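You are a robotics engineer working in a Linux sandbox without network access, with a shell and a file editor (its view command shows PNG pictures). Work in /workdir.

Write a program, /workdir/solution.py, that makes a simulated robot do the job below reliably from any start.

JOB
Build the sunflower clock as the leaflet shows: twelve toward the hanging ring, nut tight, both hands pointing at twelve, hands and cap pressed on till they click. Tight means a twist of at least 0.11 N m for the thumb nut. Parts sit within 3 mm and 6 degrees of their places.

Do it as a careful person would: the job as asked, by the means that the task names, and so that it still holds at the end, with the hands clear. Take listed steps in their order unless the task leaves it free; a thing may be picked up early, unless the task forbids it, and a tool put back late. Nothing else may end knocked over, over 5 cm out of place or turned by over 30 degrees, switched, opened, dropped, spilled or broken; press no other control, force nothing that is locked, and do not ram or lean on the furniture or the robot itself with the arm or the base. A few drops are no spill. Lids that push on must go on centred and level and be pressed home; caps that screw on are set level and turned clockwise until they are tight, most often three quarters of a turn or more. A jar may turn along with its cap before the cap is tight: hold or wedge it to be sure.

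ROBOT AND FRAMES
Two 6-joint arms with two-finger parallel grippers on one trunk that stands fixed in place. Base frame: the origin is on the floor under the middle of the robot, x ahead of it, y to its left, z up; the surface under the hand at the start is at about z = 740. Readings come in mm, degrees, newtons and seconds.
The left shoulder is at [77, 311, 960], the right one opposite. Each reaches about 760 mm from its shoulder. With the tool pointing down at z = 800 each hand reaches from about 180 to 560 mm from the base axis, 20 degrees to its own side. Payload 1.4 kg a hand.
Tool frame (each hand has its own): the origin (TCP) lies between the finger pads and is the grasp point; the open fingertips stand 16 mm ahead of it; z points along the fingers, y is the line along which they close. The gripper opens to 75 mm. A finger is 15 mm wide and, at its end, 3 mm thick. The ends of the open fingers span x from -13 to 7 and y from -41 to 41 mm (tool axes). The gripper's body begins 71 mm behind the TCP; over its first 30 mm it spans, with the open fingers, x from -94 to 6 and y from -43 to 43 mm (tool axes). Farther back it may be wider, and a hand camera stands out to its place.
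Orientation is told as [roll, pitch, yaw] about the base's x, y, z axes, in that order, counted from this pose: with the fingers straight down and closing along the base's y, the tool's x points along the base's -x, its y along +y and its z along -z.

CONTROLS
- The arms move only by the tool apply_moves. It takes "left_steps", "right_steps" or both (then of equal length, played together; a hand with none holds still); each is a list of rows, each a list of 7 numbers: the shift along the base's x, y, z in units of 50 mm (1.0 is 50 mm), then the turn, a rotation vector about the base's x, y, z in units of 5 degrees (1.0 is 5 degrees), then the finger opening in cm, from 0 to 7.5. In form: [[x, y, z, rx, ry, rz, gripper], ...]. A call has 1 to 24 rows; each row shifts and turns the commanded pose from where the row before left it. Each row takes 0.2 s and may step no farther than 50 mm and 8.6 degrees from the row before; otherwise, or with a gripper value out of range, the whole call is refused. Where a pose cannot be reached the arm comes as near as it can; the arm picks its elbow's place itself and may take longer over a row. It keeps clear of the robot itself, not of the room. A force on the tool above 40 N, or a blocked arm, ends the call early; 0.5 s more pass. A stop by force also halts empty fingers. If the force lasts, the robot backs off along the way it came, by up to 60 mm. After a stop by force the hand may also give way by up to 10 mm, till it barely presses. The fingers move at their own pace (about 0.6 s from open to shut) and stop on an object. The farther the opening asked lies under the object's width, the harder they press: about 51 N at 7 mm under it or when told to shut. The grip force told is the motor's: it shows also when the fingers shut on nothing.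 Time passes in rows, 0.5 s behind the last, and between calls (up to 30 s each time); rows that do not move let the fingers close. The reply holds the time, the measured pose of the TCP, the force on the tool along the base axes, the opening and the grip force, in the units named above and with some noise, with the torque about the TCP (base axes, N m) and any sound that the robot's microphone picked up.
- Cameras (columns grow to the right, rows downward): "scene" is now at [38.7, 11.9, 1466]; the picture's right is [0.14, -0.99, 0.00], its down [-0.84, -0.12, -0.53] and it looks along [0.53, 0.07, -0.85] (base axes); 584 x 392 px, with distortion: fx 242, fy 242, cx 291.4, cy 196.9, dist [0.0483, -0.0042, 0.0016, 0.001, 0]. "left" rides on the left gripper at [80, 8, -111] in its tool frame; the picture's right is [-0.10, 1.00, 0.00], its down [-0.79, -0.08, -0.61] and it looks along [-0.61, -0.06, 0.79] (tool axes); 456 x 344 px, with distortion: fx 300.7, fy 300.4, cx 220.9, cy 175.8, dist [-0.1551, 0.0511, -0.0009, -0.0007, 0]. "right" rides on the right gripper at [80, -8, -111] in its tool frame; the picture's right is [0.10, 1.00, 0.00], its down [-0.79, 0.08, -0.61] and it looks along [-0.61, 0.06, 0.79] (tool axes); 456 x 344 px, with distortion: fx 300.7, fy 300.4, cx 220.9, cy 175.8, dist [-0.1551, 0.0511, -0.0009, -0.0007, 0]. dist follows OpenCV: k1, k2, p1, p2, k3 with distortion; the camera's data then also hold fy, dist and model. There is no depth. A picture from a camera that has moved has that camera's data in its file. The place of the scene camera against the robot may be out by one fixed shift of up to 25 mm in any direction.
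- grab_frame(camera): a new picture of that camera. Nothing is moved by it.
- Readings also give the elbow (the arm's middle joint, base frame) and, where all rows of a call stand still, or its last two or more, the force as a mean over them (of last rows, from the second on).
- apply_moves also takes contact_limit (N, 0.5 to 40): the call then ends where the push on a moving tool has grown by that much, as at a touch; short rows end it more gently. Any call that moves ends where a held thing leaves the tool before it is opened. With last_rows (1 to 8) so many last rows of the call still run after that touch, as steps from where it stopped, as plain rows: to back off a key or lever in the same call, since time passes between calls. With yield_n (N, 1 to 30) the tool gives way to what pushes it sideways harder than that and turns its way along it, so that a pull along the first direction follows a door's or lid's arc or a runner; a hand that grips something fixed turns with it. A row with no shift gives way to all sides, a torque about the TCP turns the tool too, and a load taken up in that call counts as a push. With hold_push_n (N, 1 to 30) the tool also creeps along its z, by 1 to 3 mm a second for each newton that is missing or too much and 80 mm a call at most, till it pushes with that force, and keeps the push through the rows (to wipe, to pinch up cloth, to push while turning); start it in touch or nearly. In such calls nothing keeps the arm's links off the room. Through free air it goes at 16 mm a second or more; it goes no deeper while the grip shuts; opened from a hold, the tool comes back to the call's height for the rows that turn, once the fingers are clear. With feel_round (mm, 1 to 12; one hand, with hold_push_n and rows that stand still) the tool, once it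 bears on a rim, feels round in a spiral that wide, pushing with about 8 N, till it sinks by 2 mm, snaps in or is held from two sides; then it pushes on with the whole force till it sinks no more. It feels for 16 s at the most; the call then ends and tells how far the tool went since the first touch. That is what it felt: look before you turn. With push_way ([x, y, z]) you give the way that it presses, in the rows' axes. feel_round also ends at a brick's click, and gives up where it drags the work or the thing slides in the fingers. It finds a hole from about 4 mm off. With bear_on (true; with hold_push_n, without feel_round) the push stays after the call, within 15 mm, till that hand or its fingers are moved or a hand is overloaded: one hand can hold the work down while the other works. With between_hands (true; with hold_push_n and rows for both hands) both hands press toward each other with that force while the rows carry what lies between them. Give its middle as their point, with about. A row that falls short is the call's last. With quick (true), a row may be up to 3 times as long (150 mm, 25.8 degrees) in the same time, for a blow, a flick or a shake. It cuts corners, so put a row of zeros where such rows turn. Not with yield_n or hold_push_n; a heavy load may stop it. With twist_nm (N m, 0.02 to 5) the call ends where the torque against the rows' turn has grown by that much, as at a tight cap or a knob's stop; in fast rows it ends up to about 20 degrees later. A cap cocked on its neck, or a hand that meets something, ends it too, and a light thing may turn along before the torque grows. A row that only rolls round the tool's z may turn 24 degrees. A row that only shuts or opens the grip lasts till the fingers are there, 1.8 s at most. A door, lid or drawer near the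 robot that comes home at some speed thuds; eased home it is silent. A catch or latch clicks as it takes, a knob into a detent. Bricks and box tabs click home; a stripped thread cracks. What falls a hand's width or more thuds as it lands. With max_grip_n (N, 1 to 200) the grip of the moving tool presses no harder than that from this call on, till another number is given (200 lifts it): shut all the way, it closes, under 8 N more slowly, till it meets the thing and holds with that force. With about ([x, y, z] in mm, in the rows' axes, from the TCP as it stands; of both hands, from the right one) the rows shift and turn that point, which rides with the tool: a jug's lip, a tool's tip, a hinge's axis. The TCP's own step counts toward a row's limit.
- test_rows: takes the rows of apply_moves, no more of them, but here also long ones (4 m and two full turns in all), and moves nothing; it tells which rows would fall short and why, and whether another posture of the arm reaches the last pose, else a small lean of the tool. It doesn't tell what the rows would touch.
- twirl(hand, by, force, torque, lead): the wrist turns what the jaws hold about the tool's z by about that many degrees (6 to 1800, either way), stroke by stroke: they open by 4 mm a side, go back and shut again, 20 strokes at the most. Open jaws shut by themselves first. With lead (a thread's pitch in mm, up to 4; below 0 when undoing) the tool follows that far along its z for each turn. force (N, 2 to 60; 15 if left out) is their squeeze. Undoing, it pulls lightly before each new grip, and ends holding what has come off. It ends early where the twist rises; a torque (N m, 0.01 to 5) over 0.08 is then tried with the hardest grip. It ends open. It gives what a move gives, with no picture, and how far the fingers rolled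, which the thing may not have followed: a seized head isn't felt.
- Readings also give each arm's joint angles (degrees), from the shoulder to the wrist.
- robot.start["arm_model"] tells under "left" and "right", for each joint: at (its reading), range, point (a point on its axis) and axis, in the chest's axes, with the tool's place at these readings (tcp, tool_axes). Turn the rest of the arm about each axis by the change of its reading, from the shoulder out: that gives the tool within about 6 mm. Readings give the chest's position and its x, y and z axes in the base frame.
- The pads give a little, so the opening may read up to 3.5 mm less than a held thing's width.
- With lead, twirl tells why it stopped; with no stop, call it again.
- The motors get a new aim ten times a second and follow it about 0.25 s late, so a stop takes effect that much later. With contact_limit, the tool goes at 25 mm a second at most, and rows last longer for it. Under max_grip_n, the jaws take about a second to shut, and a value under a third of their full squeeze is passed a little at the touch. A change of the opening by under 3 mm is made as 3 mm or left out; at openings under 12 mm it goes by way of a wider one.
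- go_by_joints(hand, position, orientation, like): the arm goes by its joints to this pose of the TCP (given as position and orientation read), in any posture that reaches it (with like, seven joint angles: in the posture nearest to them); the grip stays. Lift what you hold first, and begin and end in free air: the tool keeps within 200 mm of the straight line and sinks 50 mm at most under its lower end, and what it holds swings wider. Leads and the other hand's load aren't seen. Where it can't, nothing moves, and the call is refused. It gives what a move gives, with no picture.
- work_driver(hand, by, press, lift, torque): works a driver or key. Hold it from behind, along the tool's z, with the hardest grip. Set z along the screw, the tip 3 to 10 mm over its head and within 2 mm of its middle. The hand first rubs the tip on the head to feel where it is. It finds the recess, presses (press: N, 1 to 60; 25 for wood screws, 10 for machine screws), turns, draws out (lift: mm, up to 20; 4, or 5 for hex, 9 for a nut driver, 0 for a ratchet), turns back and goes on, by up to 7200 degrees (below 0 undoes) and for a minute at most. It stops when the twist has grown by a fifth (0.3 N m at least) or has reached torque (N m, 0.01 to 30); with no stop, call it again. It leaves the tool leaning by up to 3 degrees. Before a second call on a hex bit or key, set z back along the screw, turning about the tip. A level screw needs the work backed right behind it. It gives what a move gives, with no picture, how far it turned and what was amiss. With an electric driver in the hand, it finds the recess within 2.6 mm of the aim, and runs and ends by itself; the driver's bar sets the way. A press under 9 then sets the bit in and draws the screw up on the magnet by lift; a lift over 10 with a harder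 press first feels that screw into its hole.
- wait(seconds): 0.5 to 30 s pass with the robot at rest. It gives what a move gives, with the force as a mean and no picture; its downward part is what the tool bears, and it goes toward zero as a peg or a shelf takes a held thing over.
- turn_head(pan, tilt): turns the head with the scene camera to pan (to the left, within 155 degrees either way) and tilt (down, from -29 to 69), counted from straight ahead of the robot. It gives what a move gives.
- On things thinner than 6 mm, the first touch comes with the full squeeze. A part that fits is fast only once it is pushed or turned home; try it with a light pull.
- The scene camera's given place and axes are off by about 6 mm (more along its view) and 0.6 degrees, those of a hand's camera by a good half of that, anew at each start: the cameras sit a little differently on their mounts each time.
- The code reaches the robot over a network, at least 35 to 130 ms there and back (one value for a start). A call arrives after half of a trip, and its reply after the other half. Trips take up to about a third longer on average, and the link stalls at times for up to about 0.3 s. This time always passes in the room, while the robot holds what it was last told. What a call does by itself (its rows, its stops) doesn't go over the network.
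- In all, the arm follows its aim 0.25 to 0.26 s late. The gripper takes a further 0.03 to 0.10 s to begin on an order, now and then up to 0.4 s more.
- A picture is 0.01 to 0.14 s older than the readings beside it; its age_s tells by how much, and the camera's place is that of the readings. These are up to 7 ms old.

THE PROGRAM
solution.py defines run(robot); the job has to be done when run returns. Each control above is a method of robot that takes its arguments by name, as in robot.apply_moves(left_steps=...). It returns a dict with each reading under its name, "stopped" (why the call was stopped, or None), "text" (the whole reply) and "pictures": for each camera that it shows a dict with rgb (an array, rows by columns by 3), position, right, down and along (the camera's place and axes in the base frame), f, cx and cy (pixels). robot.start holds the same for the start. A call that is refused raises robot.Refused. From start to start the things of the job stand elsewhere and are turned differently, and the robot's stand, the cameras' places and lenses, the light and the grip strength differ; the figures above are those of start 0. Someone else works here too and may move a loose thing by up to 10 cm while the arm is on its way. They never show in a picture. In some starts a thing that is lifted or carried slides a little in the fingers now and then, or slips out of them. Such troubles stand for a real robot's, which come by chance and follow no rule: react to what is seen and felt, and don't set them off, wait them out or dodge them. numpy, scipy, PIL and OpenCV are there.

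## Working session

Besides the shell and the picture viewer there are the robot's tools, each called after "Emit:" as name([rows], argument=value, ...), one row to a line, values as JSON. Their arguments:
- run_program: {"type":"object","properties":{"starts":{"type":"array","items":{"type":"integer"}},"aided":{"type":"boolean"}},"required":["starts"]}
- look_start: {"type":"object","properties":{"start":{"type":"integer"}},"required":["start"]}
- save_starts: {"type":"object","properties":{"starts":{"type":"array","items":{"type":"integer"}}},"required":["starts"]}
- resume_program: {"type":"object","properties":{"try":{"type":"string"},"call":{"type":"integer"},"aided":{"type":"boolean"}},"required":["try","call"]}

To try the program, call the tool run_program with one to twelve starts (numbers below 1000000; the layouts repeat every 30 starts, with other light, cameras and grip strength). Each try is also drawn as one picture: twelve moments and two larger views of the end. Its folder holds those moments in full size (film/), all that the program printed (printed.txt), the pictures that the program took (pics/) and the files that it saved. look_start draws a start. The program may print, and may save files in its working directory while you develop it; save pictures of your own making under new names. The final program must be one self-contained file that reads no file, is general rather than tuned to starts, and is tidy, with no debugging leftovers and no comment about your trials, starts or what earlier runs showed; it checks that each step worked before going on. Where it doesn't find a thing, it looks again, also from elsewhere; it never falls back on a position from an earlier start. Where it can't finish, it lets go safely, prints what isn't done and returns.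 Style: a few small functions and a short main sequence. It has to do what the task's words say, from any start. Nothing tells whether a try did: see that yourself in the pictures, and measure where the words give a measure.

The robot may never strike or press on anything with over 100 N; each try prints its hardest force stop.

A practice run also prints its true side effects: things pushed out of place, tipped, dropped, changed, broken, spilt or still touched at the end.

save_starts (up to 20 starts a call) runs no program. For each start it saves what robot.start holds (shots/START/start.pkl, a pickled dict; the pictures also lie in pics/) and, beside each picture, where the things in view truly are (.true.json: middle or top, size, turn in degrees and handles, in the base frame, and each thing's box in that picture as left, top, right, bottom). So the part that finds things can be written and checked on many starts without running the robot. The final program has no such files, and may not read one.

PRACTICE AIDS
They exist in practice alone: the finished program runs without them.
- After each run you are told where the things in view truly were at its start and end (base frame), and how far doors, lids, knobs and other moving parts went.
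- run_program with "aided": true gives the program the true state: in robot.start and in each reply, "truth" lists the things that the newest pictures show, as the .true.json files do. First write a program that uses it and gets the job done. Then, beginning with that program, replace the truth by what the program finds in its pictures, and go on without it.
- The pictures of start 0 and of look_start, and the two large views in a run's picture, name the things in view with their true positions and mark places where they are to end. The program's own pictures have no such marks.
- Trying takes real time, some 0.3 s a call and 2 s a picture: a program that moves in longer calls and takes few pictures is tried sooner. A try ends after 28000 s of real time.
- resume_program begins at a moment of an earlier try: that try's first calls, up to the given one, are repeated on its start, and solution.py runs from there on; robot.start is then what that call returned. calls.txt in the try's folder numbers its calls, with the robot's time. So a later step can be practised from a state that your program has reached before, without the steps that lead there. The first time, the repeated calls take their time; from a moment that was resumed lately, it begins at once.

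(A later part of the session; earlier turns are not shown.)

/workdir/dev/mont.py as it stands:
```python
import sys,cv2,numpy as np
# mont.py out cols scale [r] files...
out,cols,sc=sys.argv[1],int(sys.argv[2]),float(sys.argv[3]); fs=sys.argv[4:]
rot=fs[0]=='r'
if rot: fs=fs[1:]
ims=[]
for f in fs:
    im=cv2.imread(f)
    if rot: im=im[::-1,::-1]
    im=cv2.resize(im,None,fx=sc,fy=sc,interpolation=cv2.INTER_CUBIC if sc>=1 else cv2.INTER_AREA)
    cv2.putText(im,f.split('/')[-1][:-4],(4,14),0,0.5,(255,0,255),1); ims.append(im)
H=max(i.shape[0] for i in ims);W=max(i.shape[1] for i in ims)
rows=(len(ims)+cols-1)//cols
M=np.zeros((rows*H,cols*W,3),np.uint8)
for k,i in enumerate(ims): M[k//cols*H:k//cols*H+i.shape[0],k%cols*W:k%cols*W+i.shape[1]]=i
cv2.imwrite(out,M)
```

View /workdir/start0/pics/000_scene.png

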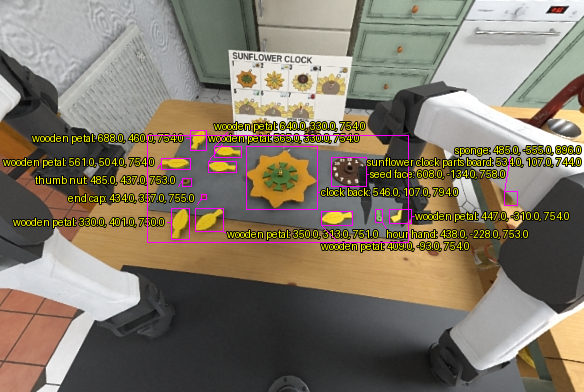

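```bash
cd /workdir; ls runs/005_start9 runs/005_start9/pics | head -100; cat dev/ts.py; cat dev/e1.py; python -c "
import json;d=json.load(open('shots/0/pics/000_scene.true.json'));
for t in (d if isinstance(d,list) else d['things']): print(t)
"
```

```text
runs/005_start9:
calls.txt
film
film.png
log.pkl
pics
printed.txt
solution.py

runs/005_start9/pics:
000_left.json
000_left.png
000_right.json
000_right.png
000_scene.json
000_scene.png
177_left.json
177_left.png
180_left.json
180_left.png
184_left.json
184_left.png
187_left.json
187_left.png
192_left.json
192_left.png
195_left.json
195_left.png
199_left.json
199_left.png
204_left.json
204_left.png
207_left.json
207_left.png
212_left.json
212_left.png
216_left.json
216_left.png
219_left.json
219_left.png
222_left.json
222_left.png
226_left.json
226_left.png
231_left.json
231_left.png
235_left.json
235_left.png
240_left.json
240_left.png
243_right.json
243_right.png
246_right.json
246_right.png
250_right.json
250_right.png
253_right.json
253_right.png
256_right.json
256_right.png
260_right.json
260_right.png
263_right.json
263_right.png
266_right.json
266_right.png
import sys;sys.path.insert(0,'/workdir/dev')
from util import *
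from lib import *
import time
def truth(s):
    th={}
    for c in ['scene','left','right']:
        for t in json.load(open(f'/workdir/shots/{s}/pics/000_{c}.true.json'))['things']: th[(t['name'],tuple(t['centre']))]=t
    return list(th.values())
NAMES={'clock back':'clock back','petal':'wooden petal','face':'seed face','thumb nut':'thumb nut','cap':'end cap','hour hand':'hour hand','minute hand':'minute hand'}
if __name__=='__main__':
  for s in range(30):
    t0=time.time();d=pickle.load(open(f'shots/{s}/start.pkl','rb'));p=d['pictures']['scene'];v=View(p,white_balance(p),camera_pose(p));T=truth(s);o=[]
    sc,B=next(search(v,TRAY,'grey',range(-12,13,3),np.array([550,50,BOARD]),(330,700),8))
    B,sh=fit([v],TRAY,B,(40,40,15,.5,.5,3),(20,12,8,5,3,2,2))
    o.append(f'{sc:.2f} {sh:.2f} {gap(frame((0,0,BOARD)),B).round(1)}')
    v.pose=frame((*B[:2,3],BOARD),heading(B))@inv(B)@v.pose
    v.things=[(ROUND_TRAY,frame((*B[:2,3],BOARD),heading(B)))]
    for part,n in((BACK,2),(FACE,2),(PETAL,10),(HOUR,2),(MINUTE,2),(CAP,3),(NUT,3)):
        name=NAMES[part.name]
        f=list(itertools.islice(search(v,part.shape,part.colour,part.yaws,np.array([465,B[1,3],STAR if part is BACK else BOARD]),(295,510),2.5),n))
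        tt=[t for t in T if t['name']==name]; txt=''
        for k,(sc,W) in enumerate(f):
            m=[t for t in tt if norm(W[:2,3]-t['centre'][:2])<45]
            if k<(8 if part is PETAL else 1) and sc>.3: v.things.append((part.shape,W))
            if part is PETAL and k<6 and m and abs(wrap(heading(W)-m[0]['yaw']))<25: continue
            txt+=f" {sc*100:.0f}"+('' if m else '!')+('R' if m and name=='wooden petal' and abs(wrap(heading(W)-m[0]['yaw']))>25 else '')
        o.append(name.split()[-1 if 'hand' not in name else 0][:4]+txt)
    print(s,'|'.join(o),round(time.time()-t0,1))
def run(robot):
    robot = Spy(robot)
    arms = [Arm(robot, s) for s in SIDES]
    R = []
    try:
        arms[1].travel(frame((270, -420, 1000)) @ FLIP)
        a = arms[0]
        rng = np.random.default_rng(1)
        for k in range(14):
            T = frame((455 + rng.normal(0, 15), 60 + rng.normal(0, 15), 880), -35 + rng.normal(0, 25), -10) @ FLIP
            a.slide(raised(T, 30), 40)
            a.slide(T, 10)
            es = [T[:3, 3] - a.pose[:3, 3]]
            for i in range(6):
                if i == 0: T = frame(np.r_[rng.normal(0, 1.2, 2), 0]) @ T
                q0, aim0 = a.joints, a.aim
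                a.slide(T, 10, rest=1 if k % 2 else 2)
                R.append((k, i, joints_for('left', T), q0, aim0, a.aim, a.joints))
                es.append(T[:3, 3] - a.pose[:3, 3])
            say(k, *[e.round(1) for e in es])
    finally:
        pickle.dump(R, open('r.pkl', 'wb')); dump()
{'name': 'clock back', 'centre': [546.0, 107.0, 794.0], 'size': [250.0, 274.0, 90.0], 'yaw': -90.0, 'tilt': 0, 'foot_top_z': [749.0, 839.0], 'box': [246, 146, 317, 209]}
{'name': 'wooden petal', 'centre': [350.0, 313.0, 751.0], 'size': [100.0, 45.0, 10.0], 'yaw': 137.0, 'tilt': 10, 'foot_top_z': [737.0, 765.0], 'box': [195, 208, 223, 231]}
{'name': 'wooden petal', 'centre': [330.0, 401.0, 750.0], 'size': [100.0, 45.0, 10.0], 'yaw': 1.0, 'tilt': 6, 'foot_top_z': [740.0, 761.0], 'box': [171, 208, 189, 239]}
{'name': 'wooden petal', 'centre': [565.0, 330.0, 754.0], 'size': [100.0, 45.0, 10.0], 'yaw': 90.0, 'tilt': 0, 'foot_top_z': [749.0, 759.0], 'box': [208, 161, 236, 172]}
{'name': 'wooden petal', 'centre': [640.0, 330.0, 754.0], 'size': [100.0, 45.0, 10.0], 'yaw': 90.0, 'tilt': 0, 'foot_top_z': [749.0, 759.0], 'box': [214, 146, 241, 157]}
{'name': 'wooden petal', 'centre': [447.0, -310.0, 754.0], 'size': [100.0, 45.0, 10.0], 'yaw': -60.0, 'tilt': 0, 'foot_top_z': [749.0, 759.0], 'box': [389, 209, 411, 223]}
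{'name': 'wooden petal', 'centre': [409.0, -93.0, 754.0], 'size': [100.0, 45.0, 10.0], 'yaw': 107.0, 'tilt': 0, 'foot_top_z': [749.0, 759.0], 'box': [321, 211, 352, 225]}
{'name': 'wooden petal', 'centre': [561.0, 504.0, 754.0], 'size': [100.0, 45.0, 10.0], 'yaw': -82.0, 'tilt': 0, 'foot_top_z': [749.0, 759.0], 'box': [161, 158, 190, 169]}
{'name': 'wooden petal', 'centre': [688.0, 460.0, 754.0], 'size': [100.0, 45.0, 10.0], 'yaw': -3.0, 'tilt': 0, 'foot_top_z': [749.0, 759.0], 'box': [190, 130, 206, 150]}
{'name': 'seed face', 'centre': [608.0, -134.0, 758.0], 'size': [132.0, 132.0, 18.0], 'yaw': -90.0, 'tilt': 0, 'foot_top_z': [749.0, 767.0], 'box': [331, 157, 366, 186]}
{'name': 'thumb nut', 'centre': [485.0, 437.0, 753.0], 'size': [28.0, 28.0, 9.0], 'yaw': -90.0, 'tilt': 0, 'foot_top_z': [749.0, 758.0], 'box': [182, 178, 191, 186]}
{'name': 'hour hand', 'centre': [438.0, -228.0, 753.0], 'size': [18.0, 49.0, 9.0], 'yaw': -90.0, 'tilt': 0, 'foot_top_z': [749.0, 758.0], 'box': [375, 209, 382, 222]}
{'name': 'minute hand', 'centre': [558.0, -254.0, 753.0], 'size': [18.0, 69.0, 9.0], 'yaw': -90.0, 'tilt': 0, 'foot_top_z': [749.0, 758.0]}
{'name': 'end cap', 'centre': [434.0, 357.0, 755.0], 'size': [15.0, 15.0, 12.0], 'yaw': 126.0, 'tilt': 0, 'foot_top_z': [749.0, 761.0], 'box': [201, 194, 206, 199]}
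{'name': 'sunflower clock parts board', 'centre': [534.0, 107.0, 744.0], 'size': [840.0, 340.0, 9.0], 'yaw': -90.0, 'tilt': 0, 'foot_top_z': [740.0, 749.0], 'box': [147, 135, 408, 242]}
{'name': 'sponge', 'centre': [485.0, -555.0, 896.0], 'corners': [[439.0, -583.0, 883.0], [529.0, -586.0, 883.0], [531.0, -526.0, 883.0], [442.0, -523.0, 897.0]], 'top_z': 912.0, 'box': [504, 191, 517, 205]}
```

```bash
cd /workdir; python dev/mont.py /tmp/a.png 4 0.9 r $(ls runs/005_start9/pics/*_left.png | sed -n '2,13p'); python dev/mont.py /tmp/b.png 4 0.9 r $(ls runs/005_start9/pics/*_left.png | sed -n '14,18p') $(ls runs/005_start9/pics/*_right.png | sed -n '2,9p')
```

```text
(no output)
```

View /tmp/a.png

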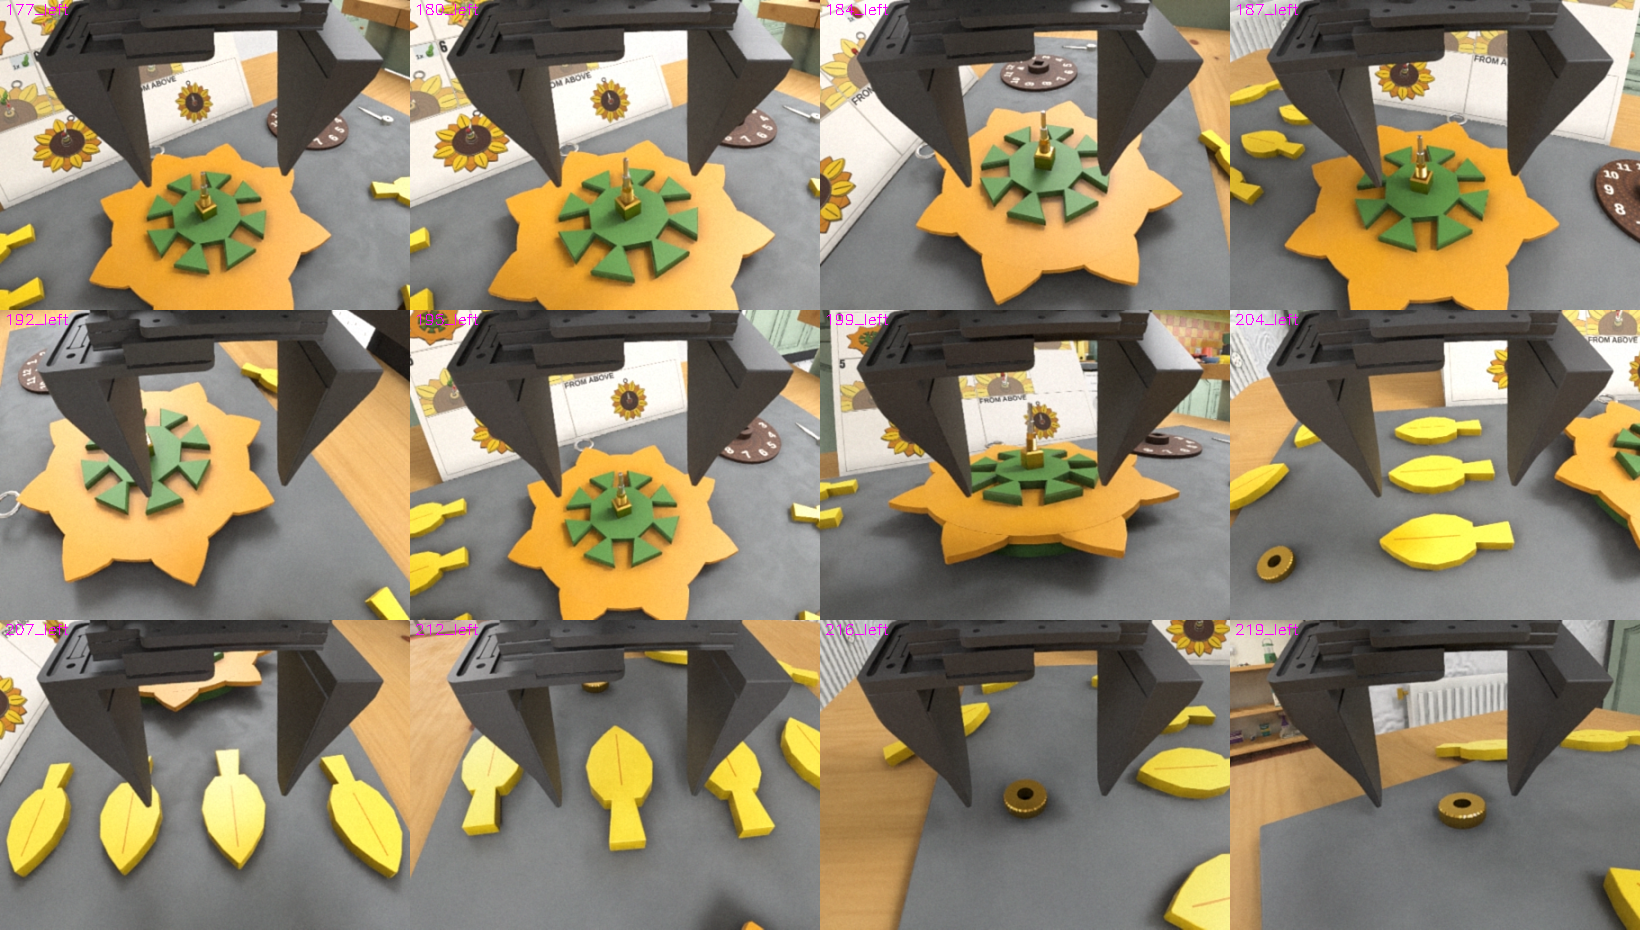

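View /tmp/b.png

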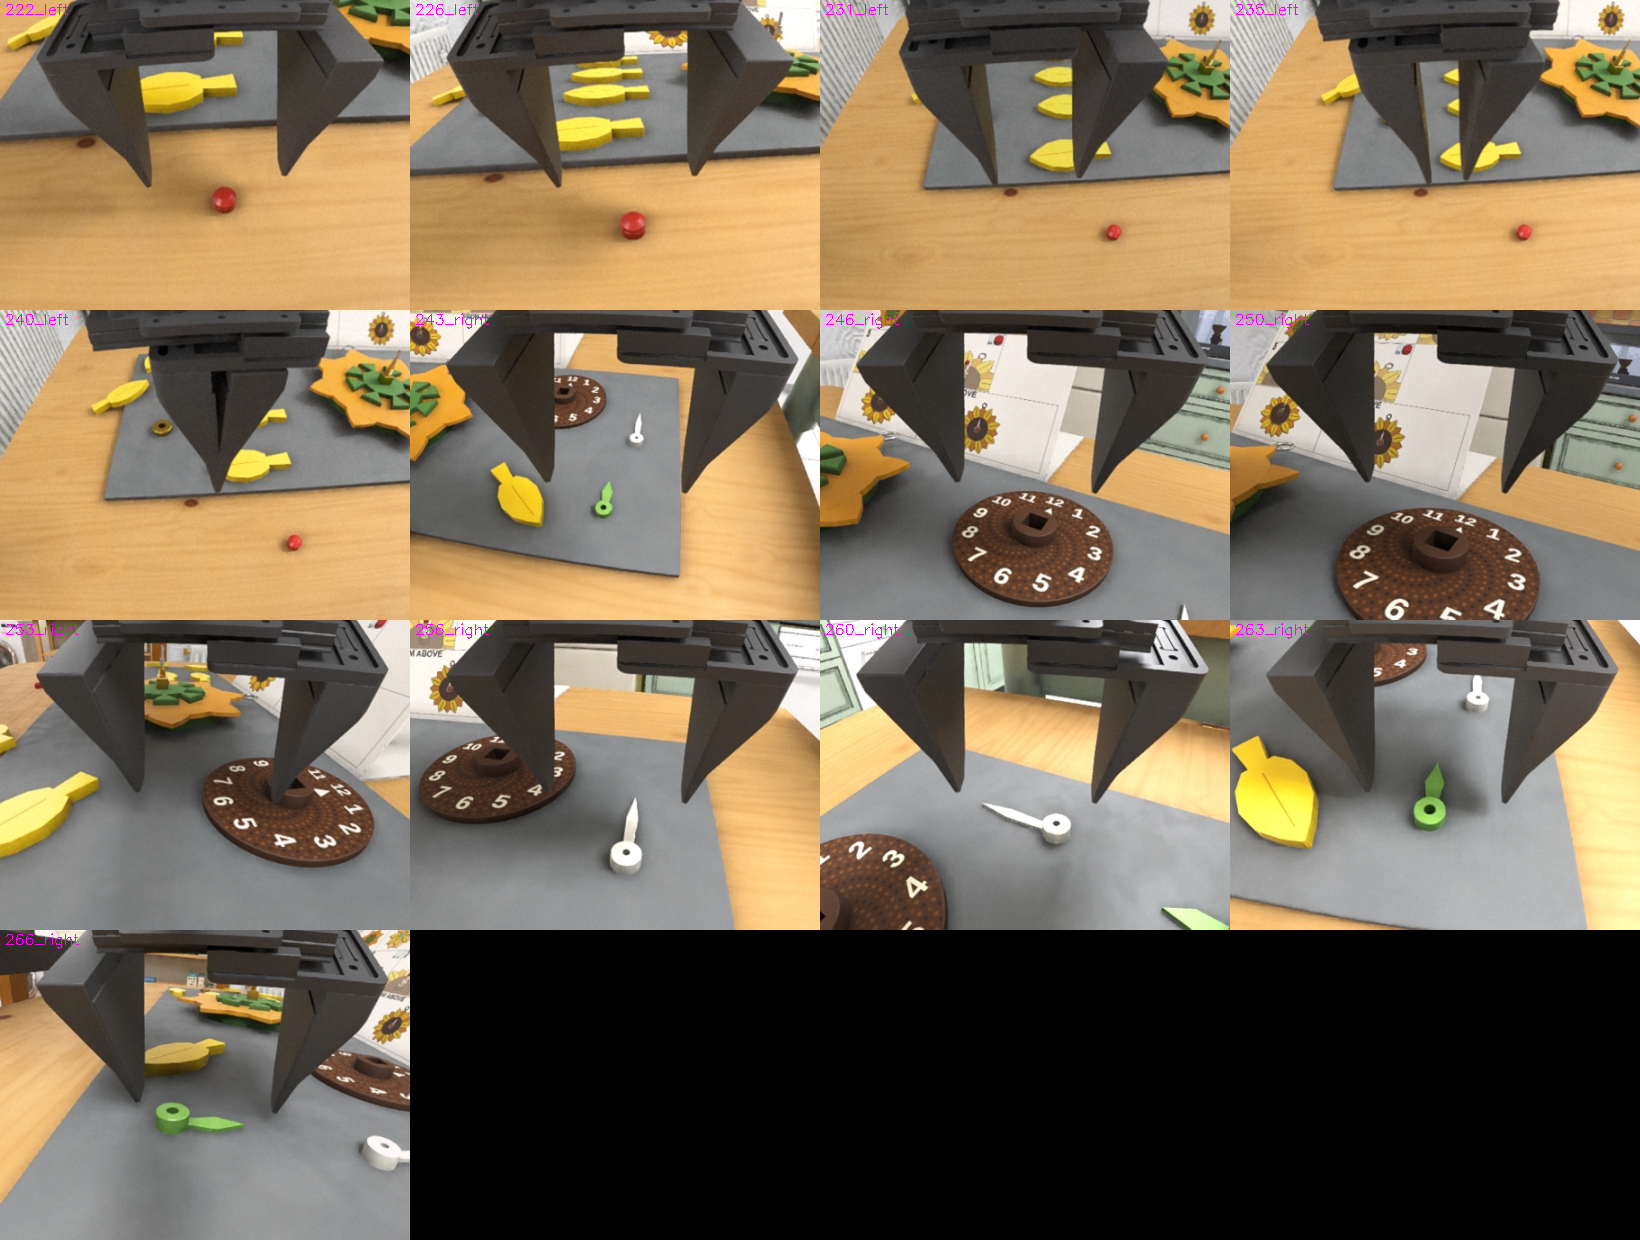

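```bash
cd /workdir; cat > /tmp/x.py <<'E'
import pickle,numpy as np
np.set_printoptions(precision=2,suppress=True,linewidth=170)
R=pickle.load(open('runs/007_start9/r.pkl','rb'))
for j in range(6):
    p=[];m=[]
    for k,i,q,q0,a0,a,q1 in R:
        d=q1[j]-q0[j]
        if d>0.05:p.append(a[j]-q1[j])
        if d<-0.05:m.append(a[j]-q1[j])
    print(j+1,len(p),np.percentile(p,[0,10,50,90,100]),len(m),np.percentile(m,[0,10,50,90,100]))
for k,i,q,q0,a0,a,q1 in R[:36]:
    print(k,i,'J4 want %.2f lag0 %.2f cmdlag %.2f moved %.2f lag %.2f'%(q[3]-q0[3],a0[3]-q0[3],a[3]-q0[3],q1[3]-q0[3],a[3]-q1[3]),'| J5 want %.2f lag0 %.2f cmdlag %.2f moved %.2f lag %.2f'%(q[4]-q0[4],a0[4]-q0[4],a[4]-q0[4],q1[4]-q0[4],a[4]-q1[4]))
E
python /tmp/x.py; sed -n 1,12p runs/007_start9/calls.txt | cut -c1-200
```

```text
1 34 [-0.26 -0.07  0.09  0.31  0.39] 31 [-0.4  -0.38 -0.16  0.04  0.09]
2 32 [0.91 0.97 1.26 1.69 1.8 ] 36 [-2.28 -2.11 -1.88 -1.57 -1.43]
3 39 [-0.93  0.02  0.46  0.9   1.24] 36 [-1.57 -1.41 -0.96 -0.51  0.75]
4 31 [-1.08  0.17  0.48  0.8   1.18] 29 [-1.31 -1.25 -0.86 -0.5   0.79]
5 38 [0.01 0.12 0.52 0.66 0.73] 37 [-0.83 -0.69 -0.4  -0.1   0.02]
6 33 [0.21 0.34 0.53 0.67 0.74] 35 [-0.67 -0.62 -0.45 -0.28  0.64]
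0 0 J4 want -0.24 lag0 -0.98 cmdlag -1.22 moved -0.29 lag -0.93 | J5 want 0.18 lag0 -0.56 cmdlag 0.78 moved 0.20 lag 0.58
0 1 J4 want 0.05 lag0 -0.93 cmdlag 0.66 moved 0.18 lag 0.48 | J5 want -0.03 lag0 0.58 cmdlag -0.59 moved -0.23 lag -0.36
0 2 J4 want -0.13 lag0 0.48 cmdlag -1.06 moved -0.55 lag -0.52 | J5 want 0.20 lag0 -0.36 cmdlag 0.78 moved 0.23 lag 0.54
0 3 J4 want 0.41 lag0 -0.52 cmdlag 0.89 moved 0.30 lag 0.59 | J5 want -0.03 lag0 0.54 cmdlag -0.40 moved -0.10 lag -0.30
0 4 J4 want 0.11 lag0 0.59 cmdlag 0.71 moved 0.20 lag 0.50 | J5 want 0.07 lag0 -0.30 cmdlag 0.61 moved 0.08 lag 0.53
0 5 J4 want -0.09 lag0 0.50 cmdlag -0.61 moved -0.10 lag -0.50 | J5 want -0.02 lag0 0.53 cmdlag -0.32 moved -0.12 lag -0.20
1 0 J4 want -0.40 lag0 -0.95 cmdlag -1.35 moved -0.63 lag -0.72 | J5 want -0.02 lag0 0.77 cmdlag -0.22 moved -0.10 lag -0.12
1 1 J4 want 0.23 lag0 -0.72 cmdlag 1.00 moved -0.05 lag 1.05 | J5 want 0.08 lag0 -0.12 cmdlag 0.85 moved 0.22 lag 0.63
1 2 J4 want 0.28 lag0 1.05 cmdlag 1.33 moved 0.53 lag 0.80 | J5 want -0.14 lag0 0.63 cmdlag -0.25 moved -0.21 lag -0.05
1 3 J4 want -0.25 lag0 0.80 cmdlag -0.97 moved 0.02 lag -1.00 | J5 want 0.07 lag0 -0.05 cmdlag 0.70 moved 0.09 lag 0.61
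1 4 J4 want -0.27 lag0 -1.00 cmdlag -1.27 moved -0.19 lag -1.08 | J5 want -0.02 lag0 0.61 cmdlag -0.07 moved -0.09 lag 0.02
1 5 J4 want -0.08 lag0 -1.08 cmdlag -1.16 moved -0.20 lag -0.96 | J5 want 0.07 lag0 0.02 cmdlag 0.68 moved 0.12 lag 0.56
2 0 J4 want 0.10 lag0 -0.88 cmdlag 0.56 moved 0.16 lag 0.40 | J5 want 0.03 lag0 -0.84 cmdlag 0.58 moved 0.19 lag 0.39
2 1 J4 want -0.06 lag0 0.40 cmdlag -0.94 moved -0.09 lag -0.86 | J5 want -0.17 lag0 0.39 cmdlag -1.01 moved -0.18 lag -0.83
2 2 J4 want 0.03 lag0 -0.86 cmdlag 0.43 moved 0.04 lag 0.38 | J5 want 0.01 lag0 -0.83 cmdlag -0.83 moved -0.22 lag -0.61
2 3 J4 want -0.02 lag0 0.38 cmdlag -0.88 moved -0.04 lag -0.83 | J5 want 0.23 lag0 -0.61 cmdlag 0.62 moved 0.21 lag 0.41
2 4 J4 want 0.02 lag0 -0.83 cmdlag 0.41 moved -0.02 lag 0.43 | J5 want 0.02 lag0 0.41 cmdlag 0.43 moved -0.01 lag 0.44
2 5 J4 want 0.04 lag0 0.43 cmdlag 0.47 moved 0.04 lag 0.43 | J5 want 0.03 lag0 0.44 cmdlag 0.46 moved 0.10 lag 0.36
3 0 J4 want 0.14 lag0 -0.53 cmdlag 1.04 moved 0.34 lag 0.70 | J5 want -0.02 lag0 0.57 cmdlag -0.85 moved -0.17 lag -0.67
3 1 J4 want -0.20 lag0 0.70 cmdlag -0.74 moved 0.14 lag -0.88 | J5 want 0.16 lag0 -0.67 cmdlag 0.73 moved 0.19 lag 0.54
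3 2 J4 want -0.35 lag0 -0.88 cmdlag -1.22 moved -0.29 lag -0.94 | J5 want -0.03 lag0 0.54 cmdlag -0.70 moved -0.30 lag -0.40
3 3 J4 want -0.06 lag0 -0.94 cmdlag -1.00 moved -0.04 lag -0.95 | J5 want 0.27 lag0 -0.40 cmdlag 0.81 moved 0.21 lag 0.60
3 4 J4 want -0.02 lag0 -0.95 cmdlag -0.97 moved -0.09 lag -0.88 | J5 want 0.06 lag0 0.60 cmdlag 0.66 moved 0.09 lag 0.57
3 5 J4 want 0.07 lag0 -0.88 cmdlag 0.77 moved -0.04 lag 0.81 | J5 want -0.03 lag0 0.57 cmdlag -0.43 moved -0.09 lag -0.33
4 0 J4 want 0.50 lag0 -1.05 cmdlag 0.73 moved 0.43 lag 0.30 | J5 want 0.03 lag0 0.70 cmdlag 0.73 moved 0.07 lag 0.66
4 1 J4 want 0.06 lag0 0.30 cmdlag 0.36 moved -0.02 lag 0.38 | J5 want -0.04 lag0 0.66 cmdlag -0.38 moved -0.07 lag -0.31
4 2 J4 want 0.08 lag0 0.38 cmdlag 0.47 moved 0.01 lag 0.46 | J5 want 0.03 lag0 -0.31 cmdlag 0.68 moved 0.09 lag 0.60
4 3 J4 want 0.07 lag0 0.46 cmdlag 0.53 moved 0.06 lag 0.47 | J5 want -0.06 lag0 0.60 cmdlag -0.37 moved -0.12 lag -0.25
4 4 J4 want 0.01 lag0 0.47 cmdlag 0.47 moved 0.14 lag 0.33 | J5 want 0.06 lag0 -0.25 cmdlag 0.66 moved 0.10 lag 0.55
4 5 J4 want -0.13 lag0 0.33 cmdlag -1.18 moved -0.52 lag -0.66 | J5 want -0.04 lag0 0.55 cmdlag -0.29 moved -0.20 lag -0.10
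5 0 J4 want -0.30 lag0 -0.97 cmdlag -1.27 moved -0.37 lag -0.90 | J5 want 0.07 lag0 -0.75 cmdlag 0.62 moved 0.17 lag 0.44
5 1 J4 want 0.07 lag0 -0.90 cmdlag 0.87 moved 0.02 lag 0.85 | J5 want -0.11 lag0 0.44 cmdlag -0.86 moved -0.28 lag -0.58
5 2 J4 want 0.05 lag0 0.85 cmdlag 0.90 moved 0.47 lag 0.43 | J5 want 0.17 lag0 -0.58 cmdlag 0.61 moved 0.20 lag 0.41
5 3 J4 want -0.42 lag0 0.43 cmdlag -1.32 moved -0.03 lag -1.29 | J5 want -0.03 lag0 0.41 cmdlag -0.62 moved -0.11 lag -0.51
5 4 J4 want -0.39 lag0 -1.29 cmdlag -1.68 moved -0.49 lag -1.19 | J5 want 0.08 lag0 -0.51 cmdlag 0.49 moved 0.09 lag 0.40
5 5 J4 want 0.10 lag0 -1.19 cmdlag 0.53 moved 0.05 lag 0.48 | J5 want -0.02 lag0 0.40 cmdlag -0.52 moved -0.10 lag -0.42
1 1.6 s apply_moves
2 5.8 s apply_moves
3 7.5 s apply_moves
4 8.7 s apply_moves
5 9.9 s apply_moves
6 11.1 s apply_moves
7 12.2 s apply_moves
8 13.4 s apply_moves
9 14.6 s apply_moves
10 15.8 s apply_moves
11 17.6 s apply_moves
12 18.6 s apply_moves
```

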